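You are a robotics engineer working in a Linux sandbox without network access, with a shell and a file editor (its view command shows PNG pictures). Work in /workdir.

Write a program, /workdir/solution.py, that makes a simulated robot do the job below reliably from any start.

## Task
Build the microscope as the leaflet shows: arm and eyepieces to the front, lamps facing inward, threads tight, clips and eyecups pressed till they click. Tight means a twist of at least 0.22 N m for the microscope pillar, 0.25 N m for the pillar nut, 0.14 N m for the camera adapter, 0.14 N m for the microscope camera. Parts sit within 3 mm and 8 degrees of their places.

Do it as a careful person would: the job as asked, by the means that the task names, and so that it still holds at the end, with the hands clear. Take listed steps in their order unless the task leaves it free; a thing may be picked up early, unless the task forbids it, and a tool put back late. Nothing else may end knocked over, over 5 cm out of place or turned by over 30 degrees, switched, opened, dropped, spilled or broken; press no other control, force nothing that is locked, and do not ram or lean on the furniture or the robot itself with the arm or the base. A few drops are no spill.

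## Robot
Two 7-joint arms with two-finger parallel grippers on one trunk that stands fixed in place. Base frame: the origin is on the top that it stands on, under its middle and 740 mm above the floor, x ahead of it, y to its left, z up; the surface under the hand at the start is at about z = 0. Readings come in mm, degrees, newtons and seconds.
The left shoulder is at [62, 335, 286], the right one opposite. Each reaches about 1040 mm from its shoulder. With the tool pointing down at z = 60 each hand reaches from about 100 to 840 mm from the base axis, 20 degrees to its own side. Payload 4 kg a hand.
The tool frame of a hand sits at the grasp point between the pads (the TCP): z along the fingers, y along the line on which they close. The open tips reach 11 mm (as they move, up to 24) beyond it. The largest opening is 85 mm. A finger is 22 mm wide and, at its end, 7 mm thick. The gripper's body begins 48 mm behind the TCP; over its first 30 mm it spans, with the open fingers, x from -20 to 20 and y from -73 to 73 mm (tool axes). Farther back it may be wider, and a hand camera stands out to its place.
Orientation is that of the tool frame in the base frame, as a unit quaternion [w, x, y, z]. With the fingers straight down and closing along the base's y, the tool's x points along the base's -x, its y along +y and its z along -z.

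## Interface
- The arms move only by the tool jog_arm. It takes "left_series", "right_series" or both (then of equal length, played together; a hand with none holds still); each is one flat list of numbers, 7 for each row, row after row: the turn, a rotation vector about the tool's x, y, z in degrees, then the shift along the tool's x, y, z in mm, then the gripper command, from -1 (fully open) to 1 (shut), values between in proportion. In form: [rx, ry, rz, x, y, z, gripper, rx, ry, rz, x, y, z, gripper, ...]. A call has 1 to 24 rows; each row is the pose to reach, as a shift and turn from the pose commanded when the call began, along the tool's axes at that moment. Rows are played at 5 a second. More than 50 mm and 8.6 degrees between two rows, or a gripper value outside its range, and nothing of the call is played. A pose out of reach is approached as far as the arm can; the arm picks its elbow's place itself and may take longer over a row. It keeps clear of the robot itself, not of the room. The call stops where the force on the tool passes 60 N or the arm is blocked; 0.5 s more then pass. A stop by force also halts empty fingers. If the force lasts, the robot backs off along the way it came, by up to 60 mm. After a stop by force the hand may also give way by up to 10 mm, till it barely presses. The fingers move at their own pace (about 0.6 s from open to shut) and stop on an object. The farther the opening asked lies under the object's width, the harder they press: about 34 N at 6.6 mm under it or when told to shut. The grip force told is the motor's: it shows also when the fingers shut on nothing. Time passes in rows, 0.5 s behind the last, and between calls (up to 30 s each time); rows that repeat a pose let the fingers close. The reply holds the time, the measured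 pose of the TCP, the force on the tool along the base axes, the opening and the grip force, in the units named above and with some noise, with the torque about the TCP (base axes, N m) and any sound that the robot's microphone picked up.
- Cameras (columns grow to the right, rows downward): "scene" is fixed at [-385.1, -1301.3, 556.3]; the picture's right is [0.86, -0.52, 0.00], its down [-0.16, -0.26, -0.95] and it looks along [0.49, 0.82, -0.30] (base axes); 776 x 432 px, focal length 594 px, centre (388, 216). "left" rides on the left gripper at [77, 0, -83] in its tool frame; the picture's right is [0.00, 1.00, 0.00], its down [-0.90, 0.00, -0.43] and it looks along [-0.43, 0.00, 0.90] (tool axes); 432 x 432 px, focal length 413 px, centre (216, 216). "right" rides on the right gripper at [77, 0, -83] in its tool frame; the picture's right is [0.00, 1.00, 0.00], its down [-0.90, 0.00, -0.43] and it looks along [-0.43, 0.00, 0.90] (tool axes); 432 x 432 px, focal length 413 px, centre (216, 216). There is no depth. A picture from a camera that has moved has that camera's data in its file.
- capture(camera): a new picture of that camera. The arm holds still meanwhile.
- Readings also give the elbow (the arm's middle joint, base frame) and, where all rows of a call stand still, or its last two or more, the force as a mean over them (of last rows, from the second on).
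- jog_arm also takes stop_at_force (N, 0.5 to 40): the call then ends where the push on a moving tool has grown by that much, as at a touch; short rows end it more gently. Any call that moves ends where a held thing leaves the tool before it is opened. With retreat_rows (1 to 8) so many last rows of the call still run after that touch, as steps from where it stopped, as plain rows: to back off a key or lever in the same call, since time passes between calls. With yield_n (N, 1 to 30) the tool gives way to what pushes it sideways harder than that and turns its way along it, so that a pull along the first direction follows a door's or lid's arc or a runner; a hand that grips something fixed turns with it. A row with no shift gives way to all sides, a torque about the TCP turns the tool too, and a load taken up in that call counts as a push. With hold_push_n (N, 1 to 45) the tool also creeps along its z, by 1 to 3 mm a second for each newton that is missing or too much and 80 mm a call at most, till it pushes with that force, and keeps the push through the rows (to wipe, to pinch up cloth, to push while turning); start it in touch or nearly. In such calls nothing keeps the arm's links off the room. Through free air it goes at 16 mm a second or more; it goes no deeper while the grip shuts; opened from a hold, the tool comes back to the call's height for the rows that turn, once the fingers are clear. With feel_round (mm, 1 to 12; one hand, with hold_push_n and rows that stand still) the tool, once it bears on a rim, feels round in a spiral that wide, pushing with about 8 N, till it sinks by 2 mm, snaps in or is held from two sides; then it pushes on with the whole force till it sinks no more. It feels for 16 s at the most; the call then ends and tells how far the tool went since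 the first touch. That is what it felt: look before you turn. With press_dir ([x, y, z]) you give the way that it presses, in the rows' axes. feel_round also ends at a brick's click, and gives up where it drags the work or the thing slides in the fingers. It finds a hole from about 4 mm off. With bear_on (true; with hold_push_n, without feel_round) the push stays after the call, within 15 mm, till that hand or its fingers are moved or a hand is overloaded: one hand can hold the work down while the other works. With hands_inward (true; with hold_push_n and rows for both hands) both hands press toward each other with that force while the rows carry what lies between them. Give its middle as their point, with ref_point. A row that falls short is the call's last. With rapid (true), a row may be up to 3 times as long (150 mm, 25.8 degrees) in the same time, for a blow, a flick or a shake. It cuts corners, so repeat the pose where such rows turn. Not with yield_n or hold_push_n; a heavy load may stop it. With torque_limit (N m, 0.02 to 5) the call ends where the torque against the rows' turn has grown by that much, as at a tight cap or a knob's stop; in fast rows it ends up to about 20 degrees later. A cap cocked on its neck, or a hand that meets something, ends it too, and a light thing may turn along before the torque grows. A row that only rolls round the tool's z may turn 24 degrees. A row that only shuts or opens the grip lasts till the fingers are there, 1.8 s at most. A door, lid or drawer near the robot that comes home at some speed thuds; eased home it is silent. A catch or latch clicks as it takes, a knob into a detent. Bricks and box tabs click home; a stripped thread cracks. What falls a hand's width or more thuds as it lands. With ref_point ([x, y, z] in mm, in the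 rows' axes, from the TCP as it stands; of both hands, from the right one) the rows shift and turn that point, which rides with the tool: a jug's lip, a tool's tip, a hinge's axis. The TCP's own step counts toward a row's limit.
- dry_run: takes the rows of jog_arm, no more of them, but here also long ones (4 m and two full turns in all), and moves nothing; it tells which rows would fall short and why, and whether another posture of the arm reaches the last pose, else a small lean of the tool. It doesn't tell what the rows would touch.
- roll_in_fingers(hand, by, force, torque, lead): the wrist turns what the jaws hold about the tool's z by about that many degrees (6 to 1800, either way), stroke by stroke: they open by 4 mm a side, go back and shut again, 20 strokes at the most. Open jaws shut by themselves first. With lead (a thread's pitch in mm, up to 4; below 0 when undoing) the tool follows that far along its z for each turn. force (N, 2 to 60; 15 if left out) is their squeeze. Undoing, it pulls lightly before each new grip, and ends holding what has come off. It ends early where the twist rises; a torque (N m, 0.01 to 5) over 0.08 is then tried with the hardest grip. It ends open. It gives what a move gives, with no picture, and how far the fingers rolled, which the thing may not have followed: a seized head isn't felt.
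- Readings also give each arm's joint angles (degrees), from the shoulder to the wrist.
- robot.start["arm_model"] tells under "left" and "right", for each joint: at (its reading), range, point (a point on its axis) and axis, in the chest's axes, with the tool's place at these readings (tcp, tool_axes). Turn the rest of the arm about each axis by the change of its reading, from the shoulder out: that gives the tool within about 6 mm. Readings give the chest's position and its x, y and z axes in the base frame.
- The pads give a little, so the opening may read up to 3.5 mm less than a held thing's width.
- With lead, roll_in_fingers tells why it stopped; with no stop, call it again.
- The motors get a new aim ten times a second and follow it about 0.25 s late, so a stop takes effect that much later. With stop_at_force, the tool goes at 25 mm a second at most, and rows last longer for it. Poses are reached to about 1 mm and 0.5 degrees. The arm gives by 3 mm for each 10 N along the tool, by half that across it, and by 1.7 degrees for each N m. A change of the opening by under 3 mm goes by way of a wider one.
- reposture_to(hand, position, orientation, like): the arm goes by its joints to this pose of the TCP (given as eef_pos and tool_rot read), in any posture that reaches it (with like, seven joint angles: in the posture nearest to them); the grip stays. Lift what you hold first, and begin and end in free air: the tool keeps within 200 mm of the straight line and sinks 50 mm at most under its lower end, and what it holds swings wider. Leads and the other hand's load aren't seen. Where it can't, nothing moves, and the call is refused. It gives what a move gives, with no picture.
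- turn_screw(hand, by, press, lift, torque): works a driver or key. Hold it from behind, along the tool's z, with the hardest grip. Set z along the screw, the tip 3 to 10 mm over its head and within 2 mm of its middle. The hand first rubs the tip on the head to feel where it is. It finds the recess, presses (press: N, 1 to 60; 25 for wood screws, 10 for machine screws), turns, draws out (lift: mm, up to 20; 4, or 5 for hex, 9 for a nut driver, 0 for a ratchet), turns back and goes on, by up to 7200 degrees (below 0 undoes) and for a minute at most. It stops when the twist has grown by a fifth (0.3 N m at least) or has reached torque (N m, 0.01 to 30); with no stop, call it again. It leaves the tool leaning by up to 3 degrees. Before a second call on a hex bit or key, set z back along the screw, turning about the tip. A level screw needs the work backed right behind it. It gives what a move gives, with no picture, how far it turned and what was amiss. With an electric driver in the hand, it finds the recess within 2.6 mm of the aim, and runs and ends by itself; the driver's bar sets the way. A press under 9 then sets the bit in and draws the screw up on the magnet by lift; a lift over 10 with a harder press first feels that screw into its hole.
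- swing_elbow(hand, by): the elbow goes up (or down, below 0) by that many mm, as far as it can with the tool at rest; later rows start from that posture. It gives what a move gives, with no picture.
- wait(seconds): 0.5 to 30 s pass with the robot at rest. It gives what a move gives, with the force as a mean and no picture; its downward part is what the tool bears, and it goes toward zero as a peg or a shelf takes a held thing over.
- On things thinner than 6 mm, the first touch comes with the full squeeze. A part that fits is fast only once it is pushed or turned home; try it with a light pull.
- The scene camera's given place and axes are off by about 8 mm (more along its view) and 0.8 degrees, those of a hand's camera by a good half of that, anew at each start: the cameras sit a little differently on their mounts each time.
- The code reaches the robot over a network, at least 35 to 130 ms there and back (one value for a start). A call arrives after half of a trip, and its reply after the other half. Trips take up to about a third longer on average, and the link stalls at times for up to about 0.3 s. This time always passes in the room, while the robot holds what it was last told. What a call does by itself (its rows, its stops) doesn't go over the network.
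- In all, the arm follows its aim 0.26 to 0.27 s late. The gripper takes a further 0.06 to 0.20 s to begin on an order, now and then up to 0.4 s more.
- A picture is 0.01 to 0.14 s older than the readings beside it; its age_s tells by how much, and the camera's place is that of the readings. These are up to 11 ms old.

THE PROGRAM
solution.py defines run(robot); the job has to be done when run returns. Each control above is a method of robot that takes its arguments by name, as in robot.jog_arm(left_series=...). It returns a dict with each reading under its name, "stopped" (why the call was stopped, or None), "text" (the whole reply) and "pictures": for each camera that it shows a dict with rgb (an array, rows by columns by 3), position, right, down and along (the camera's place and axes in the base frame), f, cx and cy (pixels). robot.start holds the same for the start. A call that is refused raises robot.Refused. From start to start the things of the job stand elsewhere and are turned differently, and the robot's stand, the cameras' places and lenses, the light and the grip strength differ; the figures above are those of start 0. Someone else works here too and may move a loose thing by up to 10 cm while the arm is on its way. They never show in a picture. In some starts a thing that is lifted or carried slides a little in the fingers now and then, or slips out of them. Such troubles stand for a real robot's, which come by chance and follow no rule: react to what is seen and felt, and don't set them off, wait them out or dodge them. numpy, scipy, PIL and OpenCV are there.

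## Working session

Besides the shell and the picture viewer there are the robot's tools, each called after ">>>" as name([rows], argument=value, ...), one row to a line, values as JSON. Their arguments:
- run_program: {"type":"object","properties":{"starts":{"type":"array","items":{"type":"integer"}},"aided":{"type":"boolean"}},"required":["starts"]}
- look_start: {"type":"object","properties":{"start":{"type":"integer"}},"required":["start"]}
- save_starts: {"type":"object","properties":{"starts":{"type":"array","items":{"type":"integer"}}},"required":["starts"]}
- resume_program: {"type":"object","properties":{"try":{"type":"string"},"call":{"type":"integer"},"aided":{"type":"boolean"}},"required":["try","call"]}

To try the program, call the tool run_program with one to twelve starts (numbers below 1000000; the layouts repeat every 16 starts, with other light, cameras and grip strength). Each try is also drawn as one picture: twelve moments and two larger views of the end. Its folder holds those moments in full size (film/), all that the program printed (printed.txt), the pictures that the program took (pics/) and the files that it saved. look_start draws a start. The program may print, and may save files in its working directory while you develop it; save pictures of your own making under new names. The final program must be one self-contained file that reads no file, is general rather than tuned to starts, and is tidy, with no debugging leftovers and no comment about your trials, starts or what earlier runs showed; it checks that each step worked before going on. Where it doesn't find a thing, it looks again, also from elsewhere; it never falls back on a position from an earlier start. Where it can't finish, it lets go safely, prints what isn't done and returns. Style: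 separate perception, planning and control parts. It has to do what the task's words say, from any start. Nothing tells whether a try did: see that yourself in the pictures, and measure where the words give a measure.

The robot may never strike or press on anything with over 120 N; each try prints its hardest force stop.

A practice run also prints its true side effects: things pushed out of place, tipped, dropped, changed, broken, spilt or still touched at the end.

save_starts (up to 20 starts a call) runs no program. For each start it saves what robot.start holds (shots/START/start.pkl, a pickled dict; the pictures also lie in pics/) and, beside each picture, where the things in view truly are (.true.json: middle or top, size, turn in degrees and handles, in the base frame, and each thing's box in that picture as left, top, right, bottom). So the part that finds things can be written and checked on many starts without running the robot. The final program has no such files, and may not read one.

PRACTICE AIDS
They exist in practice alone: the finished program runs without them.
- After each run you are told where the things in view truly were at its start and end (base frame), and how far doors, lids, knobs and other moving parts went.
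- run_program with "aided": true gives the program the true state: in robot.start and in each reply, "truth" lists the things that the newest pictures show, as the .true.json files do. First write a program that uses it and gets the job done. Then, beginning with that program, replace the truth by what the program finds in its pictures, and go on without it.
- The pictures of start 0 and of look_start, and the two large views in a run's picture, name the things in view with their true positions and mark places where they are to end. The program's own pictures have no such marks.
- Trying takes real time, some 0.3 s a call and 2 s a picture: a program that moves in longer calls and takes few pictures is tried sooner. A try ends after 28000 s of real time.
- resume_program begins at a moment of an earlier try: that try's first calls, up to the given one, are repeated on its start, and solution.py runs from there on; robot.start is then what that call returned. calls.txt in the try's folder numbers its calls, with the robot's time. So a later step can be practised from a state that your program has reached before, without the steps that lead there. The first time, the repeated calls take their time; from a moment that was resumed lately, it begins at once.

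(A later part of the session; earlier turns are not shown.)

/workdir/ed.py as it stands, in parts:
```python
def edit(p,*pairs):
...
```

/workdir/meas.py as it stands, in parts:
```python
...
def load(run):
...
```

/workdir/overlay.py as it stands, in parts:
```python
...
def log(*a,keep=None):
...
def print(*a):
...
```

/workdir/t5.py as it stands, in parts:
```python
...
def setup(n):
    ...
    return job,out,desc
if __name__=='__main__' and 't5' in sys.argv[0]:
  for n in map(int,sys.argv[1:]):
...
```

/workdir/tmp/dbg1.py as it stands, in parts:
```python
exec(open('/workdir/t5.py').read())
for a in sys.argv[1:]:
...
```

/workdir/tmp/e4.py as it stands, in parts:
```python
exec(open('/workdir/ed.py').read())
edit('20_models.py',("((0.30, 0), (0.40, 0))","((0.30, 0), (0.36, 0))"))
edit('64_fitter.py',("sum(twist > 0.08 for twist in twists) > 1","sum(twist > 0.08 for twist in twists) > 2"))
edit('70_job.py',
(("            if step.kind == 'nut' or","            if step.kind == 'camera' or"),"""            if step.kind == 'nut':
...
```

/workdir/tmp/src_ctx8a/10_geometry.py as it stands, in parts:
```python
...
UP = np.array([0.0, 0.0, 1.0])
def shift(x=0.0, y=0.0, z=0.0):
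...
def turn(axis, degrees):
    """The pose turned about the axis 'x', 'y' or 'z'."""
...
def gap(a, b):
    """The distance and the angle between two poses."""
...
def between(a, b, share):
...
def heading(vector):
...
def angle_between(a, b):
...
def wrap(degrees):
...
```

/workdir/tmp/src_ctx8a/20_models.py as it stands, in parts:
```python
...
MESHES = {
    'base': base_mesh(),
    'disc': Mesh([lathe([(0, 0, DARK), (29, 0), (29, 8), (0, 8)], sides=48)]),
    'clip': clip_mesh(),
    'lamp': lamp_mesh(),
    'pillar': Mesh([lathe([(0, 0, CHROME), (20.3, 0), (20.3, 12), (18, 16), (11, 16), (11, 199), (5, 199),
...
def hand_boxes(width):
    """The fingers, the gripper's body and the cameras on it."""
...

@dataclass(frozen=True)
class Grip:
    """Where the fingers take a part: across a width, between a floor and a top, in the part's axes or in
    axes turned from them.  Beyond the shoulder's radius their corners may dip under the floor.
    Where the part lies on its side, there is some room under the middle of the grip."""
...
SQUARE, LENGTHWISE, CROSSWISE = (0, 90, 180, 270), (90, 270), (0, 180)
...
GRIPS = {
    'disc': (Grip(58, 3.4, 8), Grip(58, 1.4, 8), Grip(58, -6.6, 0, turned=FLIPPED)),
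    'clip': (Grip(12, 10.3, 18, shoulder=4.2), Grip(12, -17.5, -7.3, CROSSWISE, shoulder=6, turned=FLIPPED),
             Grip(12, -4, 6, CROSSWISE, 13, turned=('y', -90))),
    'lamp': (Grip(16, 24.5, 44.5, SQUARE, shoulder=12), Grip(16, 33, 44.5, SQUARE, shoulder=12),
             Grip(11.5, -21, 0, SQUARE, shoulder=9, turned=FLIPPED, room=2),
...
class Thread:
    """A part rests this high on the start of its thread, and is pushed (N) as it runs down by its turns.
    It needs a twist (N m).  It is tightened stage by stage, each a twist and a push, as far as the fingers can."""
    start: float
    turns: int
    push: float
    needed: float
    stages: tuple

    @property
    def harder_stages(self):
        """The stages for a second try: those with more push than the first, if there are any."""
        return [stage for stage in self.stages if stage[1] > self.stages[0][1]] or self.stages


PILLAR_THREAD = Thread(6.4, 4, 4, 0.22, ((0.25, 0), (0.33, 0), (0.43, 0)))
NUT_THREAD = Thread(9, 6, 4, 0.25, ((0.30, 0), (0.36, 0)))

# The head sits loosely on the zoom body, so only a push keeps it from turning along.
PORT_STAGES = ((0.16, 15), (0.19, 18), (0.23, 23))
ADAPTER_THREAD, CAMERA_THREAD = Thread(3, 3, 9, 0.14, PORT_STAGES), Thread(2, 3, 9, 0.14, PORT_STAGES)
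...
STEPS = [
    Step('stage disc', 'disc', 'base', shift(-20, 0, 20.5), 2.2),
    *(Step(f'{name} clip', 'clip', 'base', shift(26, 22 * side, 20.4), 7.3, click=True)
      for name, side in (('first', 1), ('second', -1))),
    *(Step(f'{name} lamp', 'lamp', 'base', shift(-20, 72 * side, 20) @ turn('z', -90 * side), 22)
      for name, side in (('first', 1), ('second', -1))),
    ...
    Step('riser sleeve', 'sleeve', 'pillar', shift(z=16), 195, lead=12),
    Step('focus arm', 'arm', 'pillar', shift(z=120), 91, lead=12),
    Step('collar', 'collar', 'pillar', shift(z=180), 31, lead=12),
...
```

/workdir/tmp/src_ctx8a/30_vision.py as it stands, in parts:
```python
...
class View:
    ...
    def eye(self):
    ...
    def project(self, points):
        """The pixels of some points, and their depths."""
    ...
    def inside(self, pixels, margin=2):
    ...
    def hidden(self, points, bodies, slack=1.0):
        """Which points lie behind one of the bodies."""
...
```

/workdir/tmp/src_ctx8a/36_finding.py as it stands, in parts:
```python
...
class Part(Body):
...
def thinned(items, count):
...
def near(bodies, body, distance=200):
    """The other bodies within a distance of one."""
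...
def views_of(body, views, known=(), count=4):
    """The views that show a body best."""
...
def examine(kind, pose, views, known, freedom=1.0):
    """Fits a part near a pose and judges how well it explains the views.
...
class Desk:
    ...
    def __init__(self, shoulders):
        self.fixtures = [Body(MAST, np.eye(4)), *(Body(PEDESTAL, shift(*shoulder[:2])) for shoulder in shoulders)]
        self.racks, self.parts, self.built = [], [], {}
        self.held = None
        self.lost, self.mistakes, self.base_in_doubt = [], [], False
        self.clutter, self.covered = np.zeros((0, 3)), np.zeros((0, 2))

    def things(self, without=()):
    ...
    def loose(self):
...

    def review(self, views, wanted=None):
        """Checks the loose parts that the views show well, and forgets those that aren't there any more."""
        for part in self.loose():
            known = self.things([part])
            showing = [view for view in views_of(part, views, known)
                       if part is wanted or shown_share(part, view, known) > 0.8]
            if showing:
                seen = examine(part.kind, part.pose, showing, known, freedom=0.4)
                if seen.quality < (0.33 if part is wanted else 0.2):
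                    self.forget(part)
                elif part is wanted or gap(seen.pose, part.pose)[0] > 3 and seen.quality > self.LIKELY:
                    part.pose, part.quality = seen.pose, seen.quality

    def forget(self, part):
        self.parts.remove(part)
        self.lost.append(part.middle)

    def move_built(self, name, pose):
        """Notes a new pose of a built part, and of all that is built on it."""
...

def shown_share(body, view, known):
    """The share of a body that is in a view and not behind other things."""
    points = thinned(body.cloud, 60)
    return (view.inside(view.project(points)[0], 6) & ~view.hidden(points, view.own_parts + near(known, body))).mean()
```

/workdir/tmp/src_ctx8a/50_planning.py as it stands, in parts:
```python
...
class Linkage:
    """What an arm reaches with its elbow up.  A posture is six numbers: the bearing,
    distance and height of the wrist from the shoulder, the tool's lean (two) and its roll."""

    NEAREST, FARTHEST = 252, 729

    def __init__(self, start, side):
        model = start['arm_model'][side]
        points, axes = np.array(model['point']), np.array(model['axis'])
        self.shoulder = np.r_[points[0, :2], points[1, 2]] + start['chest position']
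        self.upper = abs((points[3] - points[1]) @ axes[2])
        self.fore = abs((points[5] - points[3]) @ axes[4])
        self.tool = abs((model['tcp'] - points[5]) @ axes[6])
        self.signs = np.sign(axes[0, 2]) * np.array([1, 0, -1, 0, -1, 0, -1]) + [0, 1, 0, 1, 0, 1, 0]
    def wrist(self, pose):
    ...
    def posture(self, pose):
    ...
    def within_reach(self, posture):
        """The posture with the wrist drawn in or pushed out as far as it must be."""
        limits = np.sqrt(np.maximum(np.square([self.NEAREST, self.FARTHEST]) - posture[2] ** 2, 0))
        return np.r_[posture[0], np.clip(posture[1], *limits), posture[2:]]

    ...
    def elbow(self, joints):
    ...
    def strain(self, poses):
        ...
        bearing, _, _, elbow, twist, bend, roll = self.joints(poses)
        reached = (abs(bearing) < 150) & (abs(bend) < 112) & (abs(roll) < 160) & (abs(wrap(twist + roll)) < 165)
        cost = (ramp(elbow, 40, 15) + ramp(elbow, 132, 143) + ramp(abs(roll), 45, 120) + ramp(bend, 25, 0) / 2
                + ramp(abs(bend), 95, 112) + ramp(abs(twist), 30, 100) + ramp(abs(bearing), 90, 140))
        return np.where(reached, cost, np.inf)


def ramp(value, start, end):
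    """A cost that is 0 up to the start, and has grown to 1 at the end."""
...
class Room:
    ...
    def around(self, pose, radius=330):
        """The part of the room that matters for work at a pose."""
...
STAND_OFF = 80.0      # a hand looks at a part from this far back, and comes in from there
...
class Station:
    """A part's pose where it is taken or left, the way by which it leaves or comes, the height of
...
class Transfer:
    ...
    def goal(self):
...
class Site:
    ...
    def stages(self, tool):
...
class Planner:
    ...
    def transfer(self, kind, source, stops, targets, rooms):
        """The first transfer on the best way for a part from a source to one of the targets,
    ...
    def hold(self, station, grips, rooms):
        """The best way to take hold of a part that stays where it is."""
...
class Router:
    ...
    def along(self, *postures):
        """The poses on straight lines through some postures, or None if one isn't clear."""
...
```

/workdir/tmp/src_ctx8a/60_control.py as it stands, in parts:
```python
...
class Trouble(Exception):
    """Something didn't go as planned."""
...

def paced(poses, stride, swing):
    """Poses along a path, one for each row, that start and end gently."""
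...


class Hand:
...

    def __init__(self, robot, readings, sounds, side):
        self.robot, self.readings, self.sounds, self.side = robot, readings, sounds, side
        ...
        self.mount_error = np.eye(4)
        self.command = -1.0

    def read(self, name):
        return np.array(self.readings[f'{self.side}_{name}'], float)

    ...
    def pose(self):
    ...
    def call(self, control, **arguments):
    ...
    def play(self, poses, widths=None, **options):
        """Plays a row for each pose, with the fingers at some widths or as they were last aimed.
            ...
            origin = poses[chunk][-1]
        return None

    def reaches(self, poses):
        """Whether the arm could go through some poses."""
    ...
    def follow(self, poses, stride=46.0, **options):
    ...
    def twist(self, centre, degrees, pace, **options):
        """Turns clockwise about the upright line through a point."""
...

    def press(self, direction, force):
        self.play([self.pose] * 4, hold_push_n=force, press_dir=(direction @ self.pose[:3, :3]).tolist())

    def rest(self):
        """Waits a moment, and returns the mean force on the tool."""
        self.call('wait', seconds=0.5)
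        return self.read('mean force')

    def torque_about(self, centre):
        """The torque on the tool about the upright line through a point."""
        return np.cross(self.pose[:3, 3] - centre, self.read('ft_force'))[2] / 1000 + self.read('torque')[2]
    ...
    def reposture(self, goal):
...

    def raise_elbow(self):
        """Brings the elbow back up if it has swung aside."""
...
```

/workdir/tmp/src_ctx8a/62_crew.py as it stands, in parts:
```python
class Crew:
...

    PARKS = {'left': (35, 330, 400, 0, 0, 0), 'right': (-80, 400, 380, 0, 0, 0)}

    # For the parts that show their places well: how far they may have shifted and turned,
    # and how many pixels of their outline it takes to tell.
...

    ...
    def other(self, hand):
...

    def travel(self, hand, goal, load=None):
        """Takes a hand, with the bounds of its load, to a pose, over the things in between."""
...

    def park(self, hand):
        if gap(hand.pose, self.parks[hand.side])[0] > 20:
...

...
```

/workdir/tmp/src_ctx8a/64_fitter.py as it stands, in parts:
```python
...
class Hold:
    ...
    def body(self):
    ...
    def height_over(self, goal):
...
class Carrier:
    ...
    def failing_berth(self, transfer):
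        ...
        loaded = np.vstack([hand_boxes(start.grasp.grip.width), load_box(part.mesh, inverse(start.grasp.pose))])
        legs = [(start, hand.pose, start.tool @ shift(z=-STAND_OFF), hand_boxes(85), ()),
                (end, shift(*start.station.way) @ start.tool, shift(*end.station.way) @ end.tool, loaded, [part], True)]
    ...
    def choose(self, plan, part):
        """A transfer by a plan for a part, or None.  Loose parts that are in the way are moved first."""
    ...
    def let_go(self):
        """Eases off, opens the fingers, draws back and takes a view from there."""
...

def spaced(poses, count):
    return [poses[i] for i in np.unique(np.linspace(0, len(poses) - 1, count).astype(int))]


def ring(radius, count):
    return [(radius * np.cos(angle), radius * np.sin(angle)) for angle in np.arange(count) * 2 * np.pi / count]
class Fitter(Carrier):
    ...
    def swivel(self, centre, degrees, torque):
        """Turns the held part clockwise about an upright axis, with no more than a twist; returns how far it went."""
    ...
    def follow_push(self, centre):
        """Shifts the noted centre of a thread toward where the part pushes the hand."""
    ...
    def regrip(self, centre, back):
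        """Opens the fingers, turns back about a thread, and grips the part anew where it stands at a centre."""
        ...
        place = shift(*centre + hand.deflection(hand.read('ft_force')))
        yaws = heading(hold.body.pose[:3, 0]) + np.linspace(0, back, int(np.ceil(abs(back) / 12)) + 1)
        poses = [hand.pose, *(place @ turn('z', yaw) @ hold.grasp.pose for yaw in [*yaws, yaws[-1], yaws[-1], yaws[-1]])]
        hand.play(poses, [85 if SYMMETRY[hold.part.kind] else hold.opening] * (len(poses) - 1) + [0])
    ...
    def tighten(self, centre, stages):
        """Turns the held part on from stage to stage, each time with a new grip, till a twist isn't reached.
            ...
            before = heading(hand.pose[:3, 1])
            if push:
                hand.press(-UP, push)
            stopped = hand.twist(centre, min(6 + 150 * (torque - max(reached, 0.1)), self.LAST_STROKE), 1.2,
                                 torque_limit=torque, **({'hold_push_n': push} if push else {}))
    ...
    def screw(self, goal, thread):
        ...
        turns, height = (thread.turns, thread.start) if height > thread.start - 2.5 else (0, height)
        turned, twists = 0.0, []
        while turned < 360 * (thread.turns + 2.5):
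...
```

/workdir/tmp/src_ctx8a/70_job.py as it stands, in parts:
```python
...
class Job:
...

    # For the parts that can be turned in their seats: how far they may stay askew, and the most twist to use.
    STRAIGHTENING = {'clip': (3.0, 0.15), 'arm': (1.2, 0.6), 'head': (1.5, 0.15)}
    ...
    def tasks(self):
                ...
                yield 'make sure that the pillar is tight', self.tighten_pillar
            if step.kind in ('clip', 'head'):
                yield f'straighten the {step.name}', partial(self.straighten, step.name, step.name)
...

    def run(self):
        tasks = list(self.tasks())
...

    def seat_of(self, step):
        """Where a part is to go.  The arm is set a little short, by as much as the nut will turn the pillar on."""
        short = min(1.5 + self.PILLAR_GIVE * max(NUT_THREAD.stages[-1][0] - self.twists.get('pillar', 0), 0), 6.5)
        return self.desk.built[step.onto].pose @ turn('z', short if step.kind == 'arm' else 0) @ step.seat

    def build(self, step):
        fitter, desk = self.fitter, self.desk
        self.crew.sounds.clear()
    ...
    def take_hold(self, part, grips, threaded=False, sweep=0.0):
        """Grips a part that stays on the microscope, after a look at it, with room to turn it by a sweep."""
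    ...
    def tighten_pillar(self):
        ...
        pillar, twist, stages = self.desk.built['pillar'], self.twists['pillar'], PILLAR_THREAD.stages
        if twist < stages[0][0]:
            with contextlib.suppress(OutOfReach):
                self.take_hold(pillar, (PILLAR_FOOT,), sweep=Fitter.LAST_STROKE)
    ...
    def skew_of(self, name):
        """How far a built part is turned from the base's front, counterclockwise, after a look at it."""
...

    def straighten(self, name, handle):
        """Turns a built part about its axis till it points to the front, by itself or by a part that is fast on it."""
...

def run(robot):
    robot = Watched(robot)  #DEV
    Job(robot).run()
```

```bash
cd /workdir && sed -n '120,147p;1340,1375p' runs/035_start73/log.txt | cut -c1-220; sed -n 196,204p runs/035_start69/log.txt | cut -c1-300
```

```text
 443    622   lower -3.00 True [ 0.14 -2.06  0.14 -0.92 -0.05  0.06]
 445    624   force [-0.77 -1.93  3.37] at [ 0.35 -1.94  0.04 -0.66 -0.16  0.11]
 447    626   force [ 1.11 -1.59  3.57] at [-0.03 -1.88  0.02 -0.61 -0.31  0.07]
 449    628   lower -3.00 True [ 0.17 -1.99  0.08 -0.51 -0.36  0.23]
 451    630   force [0.05 0.06 3.98] at [-0.14 -1.98  0.07 -0.51 -0.26  0.17]
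 459    639 after [ 1.17  0.58 -0.87 -0.26  1.02  3.64] 0.67 385 k0459_33
 459    639 ===== fit the pillar real 1215 cpu 212
 460    639 TRUTH base 151,-173,21 y91 t0 | disc 171,-173,24 y-114 t0 | lamp 170,-116,61 y-89 t2 | lamp 172,-229,62 y91 t1 | clip 143,-151,31 y91 t0 | clip 144,-195,31 y93 t0
 464    648 plan pillar left grip 0 tilt 0 az 270 len 34.00 cost 1.59
 468    657 seen pillar [ 0.13 -0.97  0.    0.    0.   -0.  ] 0.64 k0468_34
 478    670 grip 21.80 43.3 [ 0.24 -0.15  0.23] [ 0.88  0.05 -0.02  0.   -0.16 -0.16]
 480    671 in hand [-0.06  1.02 -0.33  0.25  0.04 -0.  ] 0.64 k0480_35
 484    679 hold 0.79 21.80 k0484_36
 488    682 hold 0.70 21.80 k0488_37
 488    682 locate base [-0.43 -0.18  0.   -0.   -0.   -0.06] 0.88 169 k0488_38
 499    694   lower 9.50 False [ 0.05  1.46  9.1   0.15 -0.09  0.19]
 500    695   force [-0.36 -0.3  -0.53] at [-0.14  1.79  9.11  0.25 -0.03  0.19]
 501    696   lower 3.40 True [-0.49  0.69  6.11  0.35  0.02  0.19]
 503    699   force [-0.18 -3.09  3.59] at [-0.25  0.45  6.11  0.25 -0.03  0.19]
 505    701   force [ 1.25 -0.28  6.86] at [-0.03  0.46  6.11  0.31 -0.13  0.19]
 506    702   lower 3.11 True [-0.39  0.42  6.11  0.25 -0.03  0.19]
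 508    705   force [ 0.02 -3.09  6.28] at [-0.25  0.45  6.11  0.25 -0.03  0.19]
 511    706 hold 0.67 21.80 k0511_39
 512    708   force [ 0.17 -2.96  6.48] at [-0.25  0.45  6.11  0.25 -0.03  0.19]
 514    710   lower 3.11 True [-0.49  0.69  6.11  0.35  0.02  0.19]
 516    712   force [-0.99 -0.17  7.52] at [-0.41  0.64  6.11  0.35  0.02  0.19]
 517    713   stroke 25 False 6.21 [ 0.2 -0.3 -2.5] [0. 0. 0.] [ 0.14 -1.79]
 518    714   stroke 36 False 6.21 [-1.2  0.5  0.4] [ 0.   -0.02  0.04] [-0.18 -1.87]
1711   1690   stroke 36 False 6.11 [ 0.1 -0.2 -0.2] [-0.01  0.01 -0.01] [11.65  2.99]
1712   1691   stroke 36 False 6.11 [ 0.4  0.  -0.8] [ 0.    0.   -0.07] [11.64  3.  ]
1713   1692   stroke 36 False 6.11 [ 0.4  0.7 -0.2] [-0.02 -0.01 -0.02] [11.61  3.  ]
1714   1693   stroke 36 False 6.11 [-0.4  0.4 -0.5] [ 0.02  0.   -0.05] [11.58  2.95]
1715   1693   stroke 36 False 6.11 [-1.1 -0.9  0. ] [ 0.   -0.02 -0.02] [11.61  2.92]
1716   1694   stroke 36 False 6.11 [ 0.7  0.3 -1.1] [ 0.01  0.07 -0.02] [11.7   2.99]
1717   1695   stroke 36 False 6.11 [-0.4 -0.1 -0.2] [-0.01 -0.02 -0.01] [11.64  2.96]
1718   1695 PRINT Trying to fit the pillar: row 6 steps farther than a row can; nothing moved.
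1738   1727 in guide [ 0.12 -0.41  4.    0.   -0.    0.  ] 0.67 k1738_40
1742   1742 plan pillar left grip 0 tilt 0 az 120 len 34.00 cost 0.70
1759   1765 grip 21.60 43.8 [2.02 1.57 0.81] [-0.24  0.7   0.58  0.03 -0.41  0.32]
1761   1766 in hand [ 0.77 -1.39  0.25 -0.24 -0.2   0.  ] 0.67 k1761_41
1762   1767   force [-1.95 -2.12  0.85] at [ 0.52  0.3   4.   -0.02  0.03 -0.32]
1764   1769   lower 1.00 True [ 0.93  0.33  4.    0.02 -0.13 -0.32]
1766   1772   force [ 0.04 -1.1   4.  ] at [ 0.93  0.43  4.    0.02 -0.13 -0.32]
1767   1776   stroke 125 False 3.60 [0.2 1.2 4. ] [ 0.07 -0.02  0.05] [0.61 0.29]
1768   1781   regrip 21.60 43.8 [-0.4  0.5  0. ] [  0.29   0.1  187.76]
1769   1786   stroke 299 False 4.13 [1.9 3.4 5.7] [-0.08 -0.16  0.  ] [ 0.72 -0.24]
1770   1792   regrip 21.60 44.1 [-1.1 -0.7  0.7] [ -1.22  -0.39 187.83]
1771   1797   stroke 478 False 3.63 [ 1.7 -1.5  3.6] [0.07 0.05 0.01] [1.87 0.16]
1772   1803   regrip 21.60 43.6 [-0.3  0.4  1.2] [ -0.26  -0.33 187.43]
1773   1808   stroke 659 False 2.03 [ 1.3 -0.3  4.3] [0.12 0.02 0.04] [1.16 0.04]
1774   1814   regrip 21.60 44.0 [-0.6 -0.7  0.1] [ -1.04  -0.14 188.63]
1775   1820   stroke 840 False 2.62 [ 1.  -0.2  2.9] [ 0.02 -0.14  0.06] [ 1.71 -0.08]
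1776   1825   regrip 21.60 44.3 [-0.6 -1.7  1. ] [ -0.07   0.13 186.63]
1777   1830   stroke 1019 False -0.26 [ 0.7 -0.4  2.9] [-0.31 -0.07  0.04] [ 0.78 -0.04]
1778   1835   regrip 21.60 43.9 [-0.4  2.6  0.4] [ -0.97  -0.31 187.73]
1779   1841   stroke 1199 False -0.06 [ 1.1 -0.5  3.8] [0.05 0.04 0.05] [1.56 0.3 ]
1780   1846   regrip 21.60 44.0 [ 0.2 -0.1  1.4] [ -0.02   0.23 187.73]
1781   1851   stroke 1370 False -0.58 [0.2 3.9 1.9] [-0.19  0.04 -0.01] [ 0.26 -0.16]
1782   1853   stroke 1384 True -0.68 [ 0.3 -0.1  1.1] [-0.02  0.02 -0.16] [ 0.35 -0.35]
1783   1856   regrip 21.60 43.7 [-0.8 -1.  -0.2] [  0.33   0.05 189.35]
1784   1858   force [-0.58 -0.04  0.04] at [  75.83 -174.46   20.82    0.08    0.13  147.41]
1785   1862   tighten 0.25 True 9.91 [-0.02 -0.01 -0.11] [ 0.1 -0.6  0.5] [  0.49   0.13 189.25] stopped in row 10 (left hand): the torque grew by the amount asked; the commanded pose is now the measured one
1786   1865   regrip 21.80 43.8 [1.5 0.3 0.6] [  0.29  -0.27 190.55]
1787   1866   force [ 1.33 -0.31  0.66] at [  75.73 -174.86   22.02    0.08    0.13  147.73]
 698   1018 ===== fit the riser sleeve real 1297 cpu 226
 699   1018 TRUTH base 347,-354,21 y-92 t0 | disc 327,-353,24 y157 t0 | lamp 328,-297,61 y-92 t2 | lamp 325,-410,61 y88 t2 | arm 397,-199,30 y-90 t0 | lens 267,-490,13 y62 t0 | clip 355,-332,31 y-91 t0 | clip 354,-377,31 y-88 t0 | pillar 422,-356,126 y58 t0
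 701   1018 plan sleeve right grip 0 tilt 45 az 255 len 31.11 cost 2.67
 705   1032 seen sleeve [ 0.5   1.28  0.    0.    0.   -0.  ] 0.65 k0705_46
 705   1032 PRINT Trying to fit the riser sleeve: a part has been moved.
 716   1054 parts; missing [] racks 2 cpu 246 head 392,-553,0 L0 q0.66 | arm 447,-198,0 L0 q0.63 | zoom 133,-501,0 L0 q0.62 | sleeve 300,-540,0 L0 q0.65 | nut 159,-357,0 L0 q0.64 | eyepiece 187,-623,0 L0 q0.62 | adapter 323,-707,0 L0 q0.60 | eyepiece 226,-552,0 L0 q0.60 | camera 45,-605,0 L0 q0.55 |
 718   1054 plan sleeve right grip 0 tilt 45 az 255 len 31.11 cost 2.67
 722   1080 seen sleeve [ 0.07  0.1   0.    0.    0.   -0.  ] 0.65 k0722_47
 722   1080 PRINT Trying to fit the riser sleeve: a part has been moved.
```

```bash
cd /workdir && cp -r src tmp/src_ctx9a && cat > /tmp/e1.py <<'EOF'
exec(open('/workdir/ed.py').read())
edit('36_finding.py',
("""        self.lost, self.mistakes, self.base_in_doubt = [], [], False
""","""        self.lost, self.mistakes, self.doubted, self.base_in_doubt = [], [], [], False
"""),
(("    def review(self, views, wanted=None):","    def forget(self, part):"),
'''    def review(self, views, wanted=None):
        """Checks the loose parts that the views show well, and forgets those that aren't there any more.
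        A part that isn't wanted now is doubted only once at a place, since clutter may hide it."""
        for part in self.loose():
            known = self.things([part])
            showing = [view for view in views_of(part, views, known) if part is wanted or shows_well(view, part, known)]
            if showing:
                seen = examine(part.kind, part.pose, showing, known, freedom=0.4)
                if part is wanted and seen.quality < 0.33:
                    self.forget(part)
                elif part is wanted or gap(seen.pose, part.pose)[0] > 3 and seen.quality > self.LIKELY:
                    part.pose, part.quality = seen.pose, seen.quality
                elif seen.quality < 0.2 and all(np.linalg.norm(part.middle - place) > 10 for place in self.doubted):
                    self.doubted.append(part.middle)
                    self.forget(part)

'''),
(("def shown_share(body, view, known):",None),
'''def shows_well(view, body, known):
    """Whether a view shows most of a body, and from above."""
    points = thinned(body.cloud, 60)
    shown = view.inside(view.project(points)[0], 6) & ~view.hidden(points, view.own_parts + near(known, body))
    return shown.mean() > 0.8 and angle_between(view.eye - body.middle, UP) < 48
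'''))
edit('20_models.py',
(("    @property\n    def harder_stages","\n\n@dataclass(frozen=True)\nclass Step"),
'''    @property
    def enough(self):
        return self.needed + 0.02


PILLAR_THREAD = Thread(6.4, 4, 4, 0.22, ((0.25, 0), (0.33, 0)))
NUT_THREAD = Thread(9, 6, 4, 0.25, ((0.29, 0), (0.33, 0)))

# The head sits loosely on the zoom body, so only a push keeps it from turning along.
ADAPTER_THREAD, CAMERA_THREAD = Thread(3, 3, 9, 0.14, ((0.19, 25),)), Thread(2, 3, 9, 0.14, ((0.19, 25),))
'''))
EOF
python3 /tmp/e1.py; grep -n "shown_share" src/*; sed -n '/^class Thread/,/^class Step/p' src/20_models.py
cat > t6.py <<'EOF'
exec(open('/workdir/t5.py').read().split("if __name__")[0])
for n in map(int,sys.argv[1:]):
    job,out,desc=setup(n); D=job.desk; F=job.fitter; t=time.time()
    for st in STEPS:
        c=[p for p in D.loose() if p.kind==st.kind]
        part=c[0] if c else Part(MESHES[st.kind],np.eye(4),st.kind)
        if not c: D.parts.append(part)
        part.pose=job.seat_of(st); D.built[st.name]=part
    p=D.built['focus arm']; G=(*GRIPS['arm'][:2],Grip(68, 25, 55, LENGTHWISE, -6, room=-28),Grip(93.6,25,46,CROSSWISE,-11))[:3]
    h=F.choose(partial(job.planner.hold,Station(p.pose,UP,part=p,sweep=-2),G),p)
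    print(n,'%.0fs'%(time.time()-t),out,h and (desc(h),h.start.grasp.azimuth,G.index(h.start.grasp.grip),h.start.grasp.shallow),flush=True)
EOF
python3 mk.py; export OMP_NUM_THREADS=1; (python3 t6.py 0 1 2 3 4 5 6 7 & python3 t6.py 8 9 10 11 12 13 14 15; wait)
```

```text
class Thread:
    """A part rests this high on the start of its thread, and is pushed (N) as it runs down by its turns.
    It needs a twist (N m).  It is tightened stage by stage, each a twist and a push, as far as the fingers can."""
    start: float
    turns: int
    push: float
    needed: float
    stages: tuple

    @property
    def enough(self):
        return self.needed + 0.02


PILLAR_THREAD = Thread(6.4, 4, 4, 0.22, ((0.25, 0), (0.33, 0)))
NUT_THREAD = Thread(9, 6, 4, 0.25, ((0.29, 0), (0.33, 0)))

# The head sits loosely on the zoom body, so only a push keeps it from turning along.
ADAPTER_THREAD, CAMERA_THREAD = Thread(3, 3, 9, 0.14, ((0.19, 25),)), Thread(2, 3, 9, 0.14, ((0.19, 25),))


@dataclass(frozen=True)
class Step:
3056 lines
8 4s [] ('R:90/4.1', 90, 2, True)
9 6s ['!C', '!C', '!C'] None
0 12s ['!C'] ('R:90/4.1', 270, 2, True)
10 3s [] ('R:90/3.8', 90, 2, True)
1 2s [] ('R:90/3.9', 270, 2, True)
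11 3s [] ('R:90/4.3', 270, 2, True)
2 2s [] ('R:90/4.3', 270, 2, True)
12 2s [] ('R:90/4.3', 270, 2, True)
3 3s [] ('R:90/4.1', 90, 2, True)
13 1s [] ('R1:55/5.4', 0, 1, False)
4 3s [] ('R:90/3.9', 90, 2, True)
14 3s [] ('R:90/4.3', 90, 2, True)
5 3s [] ('R:90/4.3', 90, 2, True)
15 3s [] ('R:90/4.4', 270, 2, True)
6 3s [] ('R:90/4.3', 270, 2, True)
7 3s [] ('R:90/3.8', 90, 2, True)
```

```bash
cd /workdir && cat > /tmp/e2.py <<'EOF'
exec(open('/workdir/ed.py').read())
edit('60_control.py',
("""        self.command = -1.0

""","""        self.command = -1.0
        self.came_from = self.pose

"""),
("""    def press(self, direction, force):
        self.play([self.pose] * 4, hold_push_n=force, press_dir=(direction @ self.pose[:3, :3]).tolist())
""","""    def press(self, direction, force):
        self.play([self.pose] * 4, hold_push_n=force, press_dir=(direction @ self.pose[:3, :3]).tolist())

    def bear_down(self, force):
        \"\"\"Presses down till the force is reached, also if the fingers first slide along what they hold.\"\"\"
        for _ in range(4):
            self.press(-UP, force)
            if self.read('ft_force')[2] > 0.85 * force:
                break
"""),
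(("    def raise_elbow(self):",None),
'''    @property
    def contorted(self):
        """Whether the arm has got into another kind of posture than the one that the plans count on."""
        return abs(wrap(self.read('joint angles')[0] - self.linkage.joints(self.pose)[0] * self.linkage.signs[0])) > 60

    def raise_elbow(self):
        """Brings the elbow back up if it has swung aside."""
        joints = self.linkage.joints(self.pose)
        if np.linalg.norm(self.read('elbow') - self.linkage.elbow(joints)) > 60:
            self.call('swing_elbow', hand=self.side, by=300)
'''))
edit('62_crew.py',
("""    PARKS = {'left': (35, 330, 400, 0, 0, 0), 'right': (-80, 400, 380, 0, 0, 0)}
""","""    PARKS = {'left': (35, 330, 400, 0, 0, 0), 'right': (-80, 400, 380, 0, 0, 0)}
    HUBS = {'left': (-15, 400, 420, 0, 0, 0), 'right': (10, 400, 420, 0, 0, 0)}
"""),
(("    def travel(self, hand, goal, load=None):","    def park(self, hand):"),
'''    def passage(self, hand, goal, boxes, loaded=False):
        """A clear way from where a hand is.  If the arm can't follow the nearest one, it leads
        back to where the hand came from or through the free air ahead, where that helps."""
        nearest = self.route(hand, hand.pose, goal, boxes, loaded=loaded)
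        if nearest and hand.reaches(spaced(nearest, 20)):
            return nearest
        hub = hand.linkage.pose(self.HUBS[hand.side])
        for stops in ([hand.came_from], [hub], [hand.came_from, hub]):
            legs = [self.route(hand, a, b, boxes) for a, b in zip([hand.pose, *stops], [*stops, goal])]
            if all(legs) and hand.reaches(spaced(sum(legs, []), 23)):
                log('detour', hand.side, len(stops), stops[0] is hub)  #DEV
                return sum(legs, [])
        log('no passage', hand.side, bool(nearest), hand.robot.last_text)  #DEV
        return nearest

    def travel(self, hand, goal, load=None):
        """Takes a hand, with the bounds of its load, to a pose, over the things in between."""
        if goal is not self.parks[hand.side]:
            self.park(self.other(hand))
        boxes = hand_boxes(85) if load is None else np.vstack([hand_boxes(hand.width), load])
        for _ in range(3):
            if load is None and hand.contorted:
                self.untwist(hand)
            route = self.passage(hand, goal, boxes, loaded=load is not None)
            if route is None:
                raise Trouble('there is no clear way for the arm')
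            stopped = hand.follow(route)
            if stopped:
                raise Trouble(f'the {hand.side} arm was stopped: {stopped}')
            hand.raise_elbow()
            distance, angle = gap(hand.pose, goal)
            if distance < 8 and angle < 4:
                hand.came_from = route[0] if gap(route[0], goal)[0] > 100 else hand.came_from
                return
            log('short', hand.side, distance, angle, hand.read('joint angles'), hand.readings['text'][-300:])  #DEV
        self.planner.shunned.append((hand.side, goal @ shift(z=STAND_OFF), 3.0))
        raise Trouble(f'the {hand.side} arm fell short of its goal')

    def untwist(self, hand):
        """Brings an arm back to its usual kind of posture, high over everything."""
        bearing = hand.linkage.posture(hand.pose)[0]
        high = hand.linkage.pose((bearing, 400, 480, 0, 0, 0))
        if hand.pose[2, 3] < 440:
            hand.follow(self.route(hand, hand.pose, high, hand_boxes(85)) or [hand.pose] * 2)
        log('untwist', hand.side, hand.pose[:3, 3], hand.read('joint angles'))  #DEV
        if self.room(hand.side).around(hand.pose).points[:, 2].max(initial=0) < hand.pose[2, 3] - 80 or hand.pose[2, 3] > 430:
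            with contextlib.suppress(self.refusal):
                hand.reposture(high)

'''))
edit('64_fitter.py',
(("        legs = [(start, hand.pose,","        return None\n\n    def workable"),
'''        legs = [(start, partial(self.crew.passage, hand, start.tool @ shift(z=-STAND_OFF), hand_boxes(85))),
                (end, partial(self.crew.route, hand, shift(*start.station.way) @ start.tool,
                              shift(*end.station.way) @ end.tool, loaded, [part], True))]
        for berth, find_route in legs[:1 if start.station is end.station else 2]:
            route = find_route()
            poses += [*spaced(route, 11), berth.tool] if route else []
            if not route or not hand.reaches(poses):
                log('not reached', transfer.side, berth is start, berth.grasp.tilt, berth.grasp.azimuth, route and hand.robot.last_text)  #DEV
                return berth
'''),
(("def spaced(poses, count):","def ring("),""),
("""        yaws = heading(hold.body.pose[:3, 0]) + np.linspace(0, back, int(np.ceil(abs(back) / 12)) + 1)
""","""        pace = 7 if hold.grasp.tilt else 12
        yaws = heading(hold.body.pose[:3, 0]) + np.linspace(0, back, int(np.ceil(abs(back) / pace)) + 1)
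"""),
("""            if push:
                hand.press(-UP, push)
""","""            if push:
                hand.bear_down(push)
"""),
(("        turned, twists = 0.0, []",None),
'''        turned, twists, stalls = 0.0, [], 0
        while turned < 360 * (thread.turns + 2.5) and stalls < 5:
            before, room, free = hand.pose, max(90 - hand.roll, 8), 360 * turns - 70 - turned
            stroke, pace, push = (min(room, free), 10, thread.push) if free > 15 else (room, 3, thread.last_push)
            stopped = hand.twist(centre, stroke, pace, torque_limit=0.1, hold_push_n=push)
            made = wrap(heading(before[:3, 0]) - heading(hand.pose[:3, 0]) - 90) + 90
            turned, hindered = turned + made, not stopped and made < stroke - 20
            stalls = stalls + 1 if made < 25 else 0
            log('  stroke', round(turned), bool(stopped), hindered, hand.roll, self.hold.height_over(goal), hand.read('ft_force'), hand.read('torque'), hand.pose[:2, 3] - centre[:2], hindered and hand.readings['text'])  #DEV
            self.follow_push(centre)
            centre[2] = goal[2, 3] + max(height - turned / 360 * thread.start / thread.turns, 0)
            if stopped or hindered or hand.roll > 60:
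                self.regrip(centre, 90 * round((hand.roll + (0 if stopped else 90)) / 90))
            if hindered:
                hand.raise_elbow()
            if stopped:
                twists.append(self.tighten(centre, thread.stages))
                if twists[-1] >= thread.enough or sum(twist > 0.08 for twist in twists) > 2:
                    return max(twists)
                self.regrip(centre, 90 * round(hand.roll / 90))
                turned += 20
        raise Trouble(f'the {self.hold.part.kind} does not get tight')
'''))
edit('60_control.py',
("def paced(poses, stride, swing):",'''def spaced(poses, count):
    return [poses[i] for i in np.unique(np.linspace(0, len(poses) - 1, count).astype(int))]


def paced(poses, stride, swing):'''))
edit('20_models.py',
("""    @property
    def enough(self):
""","""    @property
    def last_push(self):
        \"\"\"The push for the last stretch before the stages.\"\"\"
        return max(self.push, 0.55 * self.stages[0][1])

    @property
    def enough(self):
        \"\"\"A twist that leaves no doubt.\"\"\"
"""))
edit('70_job.py',
(("    # For the parts that can be turned in their seats","    def __init__"),
'''    HEAD_START = 3.0        # degrees that the head is set short while it has threads to bear, which drag it along

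    # For the parts that can be turned in their seats: how far they may stay askew, and the most twist to use.
    STRAIGHTENING = {'clip': (3.0, 0.15), 'arm': (1.2, 0.6), 'head': (1.5, 0.15)}

'''),
(("            if step.kind in ('clip', 'head'):","    def run(self):"),
'''            if step.kind == 'clip':
                yield f'straighten the {step.name}', partial(self.straighten, step.name, step.name)
            if step.click:
                yield f'make sure that the {step.name} holds', partial(self.secure, step)
            if step.kind == 'nut':
                yield 'turn the arm to the front', partial(self.straighten, 'focus arm', 'focus arm')
            if step.kind in ('head', 'adapter'):
                yield f'straighten the head by the {step.name}', partial(
                    self.straighten, 'viewing head', step.name, self.HEAD_START, tolerance=2.5)
            if step.kind == 'camera':
                yield 'turn the head to the front', partial(self.straighten, 'viewing head', 'camera')
        yield 'make sure that the arm points to the front', partial(self.straighten, 'focus arm', 'zoom body', tolerance=3.0)
        yield 'make sure that the head points to the front', partial(self.straighten, 'viewing head', 'camera')

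'''),
(("    def seat_of(self, step):","    def build(self, step):"),
'''    def seat_of(self, step):
        """Where a part is to go.  The arm is set a little short, by as much as the nut will turn the pillar on."""
        lack = max(NUT_THREAD.stages[-1][0] - self.twists.get('pillar', 0), 0)
        short = {'arm': min(0.5 + self.PILLAR_GIVE * lack, 6.5), 'head': self.HEAD_START}.get(step.kind, 0)
        return self.desk.built[step.onto].pose @ turn('z', short) @ step.seat

'''),
("        if twist < stages[0][0]:\n","        if twist < PILLAR_THREAD.enough:\n"),
(("    def straighten(self, name, handle):","\n\ndef run(robot):"),
'''    def straighten(self, name, handle, aim=0.0, tolerance=None):
        """Turns a built part about its axis till it points to the front, or to an aim beside that.
        The handle is the part itself or one that is fast on it."""
        part, handle = self.desk.built[name], self.desk.built[handle]
        usual_tolerance, torque = self.STRAIGHTENING[part.kind]
        for _ in range(3):
            skew = self.skew_of(name) - aim
            if abs(skew) < (tolerance or usual_tolerance):
                return
            try:
                self.take_hold(handle, GRIPS[handle.kind][:2], sweep=skew)
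            except OutOfReach:
                break
            turned = self.fitter.swivel(part.pose[:3, 3], skew, torque)
            self.desk.move_built(name, part.pose @ turn('z', -turned))
            self.fitter.let_go()
        if abs(self.skew_of(name)) > 6:
            raise Trouble(f'the {name} stays askew')
'''))
EOF
python3 /tmp/e2.py && python3 mk.py && grep -n "head" src/70_job.py | head -20
```

```text
3118 lines
13:    HEAD_START = 3.0        # degrees that the head is set short while it has threads to bear, which drag it along
16:    STRAIGHTENING = {'clip': (3.0, 0.15), 'arm': (1.2, 0.6), 'head': (1.5, 0.15)}
35:            if step.kind in ('head', 'adapter'):
36:                yield f'straighten the head by the {step.name}', partial(
37:                    self.straighten, 'viewing head', step.name, self.HEAD_START, tolerance=2.5)
39:                yield 'turn the head to the front', partial(self.straighten, 'viewing head', 'camera')
41:        yield 'make sure that the head points to the front', partial(self.straighten, 'viewing head', 'camera')
86:        short = {'arm': min(0.5 + self.PILLAR_GIVE * lack, 6.5), 'head': self.HEAD_START}.get(step.kind, 0)
203:        log('skew', name, wrap(heading(part.pose[:3, 0]) - heading(base.pose[:3, 0])))  #DEV
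204:        return wrap(heading(part.pose[:3, 0]) - heading(base.pose[:3, 0]))
```

```bash
cd /workdir && cat > /tmp/e3.py <<'EOF'
exec(open('/workdir/ed.py').read())
edit('62_crew.py',
(("    def untwist(self, hand):","    def park(self, hand):"),
'''    def untwist(self, hand):
        """Brings an arm back to its usual kind of posture, if it can get high enough over the things round it."""
        high = hand.linkage.pose((hand.linkage.posture(self.parks[hand.side])[0], 400, 480, 0, 0, 0))
        points = np.vstack([self.desk.clutter, *(part.cloud for part in self.desk.parts)])
        top = points[np.linalg.norm(points[:, :2] - hand.pose[:2, 3], axis=1) < 400, 2].max(initial=0)
        if hand.pose[2, 3] < top + 100:
            hand.follow(self.route(hand, hand.pose, shift(z=top + 120 - hand.pose[2, 3]) @ hand.pose, hand_boxes(85))
                        or [hand.pose] * 2)
        log('untwist', hand.side, hand.pose[:3, 3], top, hand.read('joint angles'))  #DEV
        if hand.pose[2, 3] > top + 70:
            with contextlib.suppress(self.refusal):
                hand.reposture(high)

'''))
edit('50_planning.py',
("""    NEAREST, FARTHEST = 252, 729
""","""    NEAREST, FARTHEST = 252, 729        # the wrist from the shoulder
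    OVERHEAD = 100                      # the wrist from the upright line through the shoulder, at the least
"""),
("""        limits = np.sqrt(np.maximum(np.square([self.NEAREST, self.FARTHEST]) - posture[2] ** 2, 0))
""","""        limits = np.sqrt(np.maximum(np.square([self.NEAREST, self.FARTHEST]) - posture[2] ** 2, self.OVERHEAD ** 2))
"""),
("""        reached = (abs(bearing) < 150) & (abs(bend) < 112) & (abs(roll) < 160) & (abs(wrap(twist + roll)) < 165)
""","""        distance = np.linalg.norm((self.wrist(poses) - self.shoulder)[..., :2], axis=-1)
        reached = ((abs(bearing) < 150) & (abs(bend) < 112) & (abs(roll) < 160) & (abs(wrap(twist + roll)) < 165)
                   & (distance > self.OVERHEAD))
"""),
("""ramp(abs(twist), 30, 100) + ramp(abs(bearing), 90, 140))""","""ramp(abs(twist), 30, 100) + ramp(abs(bearing), 90, 140)
                + ramp(distance, 2 * self.OVERHEAD, self.OVERHEAD))"""))
EOF
python3 /tmp/e3.py && python3 mk.py && export OMP_NUM_THREADS=1 && (timeout 560 python3 t5.py 10 12 14 0 & timeout 560 python3 t5.py 11 13 15 9; wait)
```

```text
3124 lines
10 73s disc R0:0/2.9, clip R0:0/1.8, clip R0:0/1.9, lamp L0:-15/1.8, lamp* R2:90/18.9>, lamp* R0:35/11.5@, lamp R0:15/1.9, pill R0:0/1.6, slee R0:0/4.1>, [pillar L:-55/4.3], slee R0:45/2.7, arm R0:15/2.1, coll R0:0/1.4, nut R0:0/1.4, [us arm R0:55/1.9], zoom R0:15/1.9, head R0:0/1.4, rela R0:0/1.4, adap R0:0/1.4, came R0:0/1.4, eyep R0:25/2.3, eyep R0:15/2.0, eyec R0:25/2.4, eyec R0:15/2.2, [camera R0:0/0.7], !C, !C, !C, [us arm NONE]
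11 84s disc L0:45/2.2, clip R0:0/1.4, clip R0:0/1.4, lamp L1:0/2.6, lamp L0:15/2.0, pill R0:-25/6.1>, pill L0:0/1.4, arm R0:0/4.0>, [pillar L:45/1.8], slee L0:45/2.9, arm R0:0/1.4, coll L0:0/1.4, nut L0:0/1.5, [us arm R0:55/2.4], zoom R0:0/1.4, head L0:0/1.4, rela R0:0/1.8, adap R0:0/1.4, came L0:0/1.4, eyep L0:0/1.5, eyep L0:0/1.5, eyec L0:0/1.5, eyec R0:0/1.6, [camera R0:0/0.7], !C, !C, !C, [us arm NONE]
13 67s disc R0:45/2.9, clip R0:15/2.5, clip* L0:-90/13.3>, clip* R0:45/7.7, lamp R0:15/1.9, lamp* L3:-90/10.5>, lamp* R0:55/3.3, pill R0:0/1.4, [pillar R:45/1.6], slee R0:45/2.9, arm R0:0/1.8, coll R0:0/1.4, nut R0:0/1.4, [us arm R1:55/5.4], zoom R0:0/1.4, head R0:-15/2.2, rela R0:0/1.4, adap R0:0/1.4, came R0:0/1.4, eyep R0:0/1.8, eyep R0:0/1.9, eyec R0:-15/1.9, eyec R0:-15/2.0, [camera R0:0/0.7], [us arm R1:55/5.4]
12 86s disc R0:0/1.4, clip R0:0/1.4, clip* R0:-90/11.9>, clip* R0:35/6.0, lamp R1:0/2.2, lamp* L1:-70/16.1>, lamp* L0:35/4.8, pill L0:0/1.4, arm R0:0/4.0>, [pillar L:45/1.9], slee L0:45/3.3, arm R0:0/1.4, coll R0:0/1.4, nut L0:0/1.5, [us arm R0:55/2.4], zoom L0:0/1.4, head L0:0/1.4, relay FAIL, adap L0:0/2.3, came R0:0/1.4, eyep L0:0/1.5, eyep L0:0/1.5, eyec L0:0/1.6, eyec L0:0/1.5, [camera R0:0/0.7], !C, !C, !C, [us arm NONE]
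15 86s disc R0:0/1.4, clip R0:0/1.4, clip R0:0/1.4, lamp L1:0/2.4, lamp L0:15/2.0, pill L0:0/1.4, !C, [pillar R:45/2.1], slee L0:45/2.9, arm R0:0/1.4, coll L0:0/1.4, nut R0:0/1.8, [us arm R0:55/2.4], zoom L0:0/1.4, head L0:0/1.4, rela L0:0/1.4, adap R0:0/1.4, came L0:-15/6.0>, came L0:0/1.4, eyep L0:0/1.5, eyep L0:0/1.5, eyec L0:0/1.5, eyec R0:0/1.6, [camera R0:0/0.7], !C, !C, !C, [us arm NONE]
14 101s disc L0:0/1.4, clip L0:0/1.4, clip* L0:-45/8.7, lamp L0:-15/2.1, lamp R0:25/2.3, pill R0:0/1.4, arm R0:0/4.0>, [pillar R:45/1.4], slee R0:45/2.9, arm R0:0/1.8, coll R0:0/1.4, nut L0:25/6.2>, nut R0:0/1.4, [us arm R0:55/1.9], zoom R0:35/2.6, head R0:0/1.6, rela R0:0/1.4, adap R0:25/6.3>, adap R0:0/1.4, came R0:0/1.6, eyep R0:35/2.8, eyep R0:25/2.6, eyec R0:35/2.9, eyec R0:25/2.8, [camera R0:0/0.7], !C, !C, !C, [us arm NONE]
9 105s disc L0:0/1.8, clip L0:0/1.9, clip* L0:15/2.4, lamp L1:-15/4.5, lamp* R0:55/5.0, pill L0:0/1.6, !C, !C, !C, [pillar NONE], slee R0:45/3.1, arm R0:15/2.3, coll L0:0/1.4, nut L0:0/1.4, [us arm R0:55/2.1], zoom R0:15/1.9, head R0:0/1.4, rela R0:0/1.4, adap R0:0/1.4, came R0:0/1.4, eyep L0:-15/1.9, eyep L0:-25/2.6, eyec R0:35/3.7, eyec R0:25/3.6, [camera R0:0/0.7], !C, !C, !C, [us arm NONE]
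0 92s disc R0:0/1.4, clip R0:0/1.4, clip R0:0/1.4, lamp R0:15/2.0, lamp* R2:-90/10.8>, lamp* L0:45/3.1, pill R0:0/2.1, !C, [pillar R:45/1.7], slee R0:45/3.0, arm L0:0/1.4, coll L0:0/1.4, nut L0:0/2.3, [us arm R0:55/2.5], zoom L0:0/1.4, head R0:0/1.5, rela L0:-15/2.3, adap R0:25/6.3>, adap L0:0/1.5, came R0:35/6.6>, came R0:0/1.4, eyep L0:0/1.5, eyep L0:15/2.0, eyec R0:0/1.6, eyec L0:-15/1.9, [camera R0:0/0.7], !C, !C, !C, [us arm NONE]
```

```bash
cd /workdir && python3 -c "
import pickle
d=pickle.load(open('tmp/desk_12.pkl','rb')); print([(k,p[:3,3].round().tolist(),round(q,2)) for k,p,q in d['parts']])"; python3 mk.py fails=9
```

```text
[('base', [319.0, -21.0, -0.0], np.float64(0.75)), ('clip', [237.0, 167.0, 6.0], np.float64(0.87)), ('disc', [205.0, 230.0, 12.0], np.float64(0.82)), ('head', [397.0, -175.0, -0.0], np.float64(0.75)), ('sleeve', [467.0, -116.0, -0.0], np.float64(0.76)), ('nut', [618.0, 271.0, 0.0], np.float64(0.75)), ('arm', [437.0, 136.0, 0.0], np.float64(0.64)), ('lamp', [400.0, 278.0, 4.0], np.float64(0.67)), ('camera', [370.0, -352.0, -0.0], np.float64(0.68)), ('adapter', [470.0, -224.0, -0.0], np.float64(0.7)), ('eyepiece', [204.0, -206.0, -0.0], np.float64(0.68)), ('eyepiece', [261.0, -273.0, -0.0], np.float64(0.66)), ('eyecup', [282.0, -169.0, -0.0], np.float64(0.6)), ('zoom', [98.0, -162.0, -0.0], np.float64(0.69)), ('pillar', [463.0, 40.0, -0.0], np.float64(0.57)), ('collar', [324.0, 265.0, -0.0], np.float64(0.57)), ('eyecup', [354.0, -272.0, -0.0], np.float64(0.55)), ('clip', [228.0, 69.0, 4.0], np.float64(0.67)), ('lamp', [455.0, 284.0, 9.0], np.float64(0.48))]
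3124 lines
```

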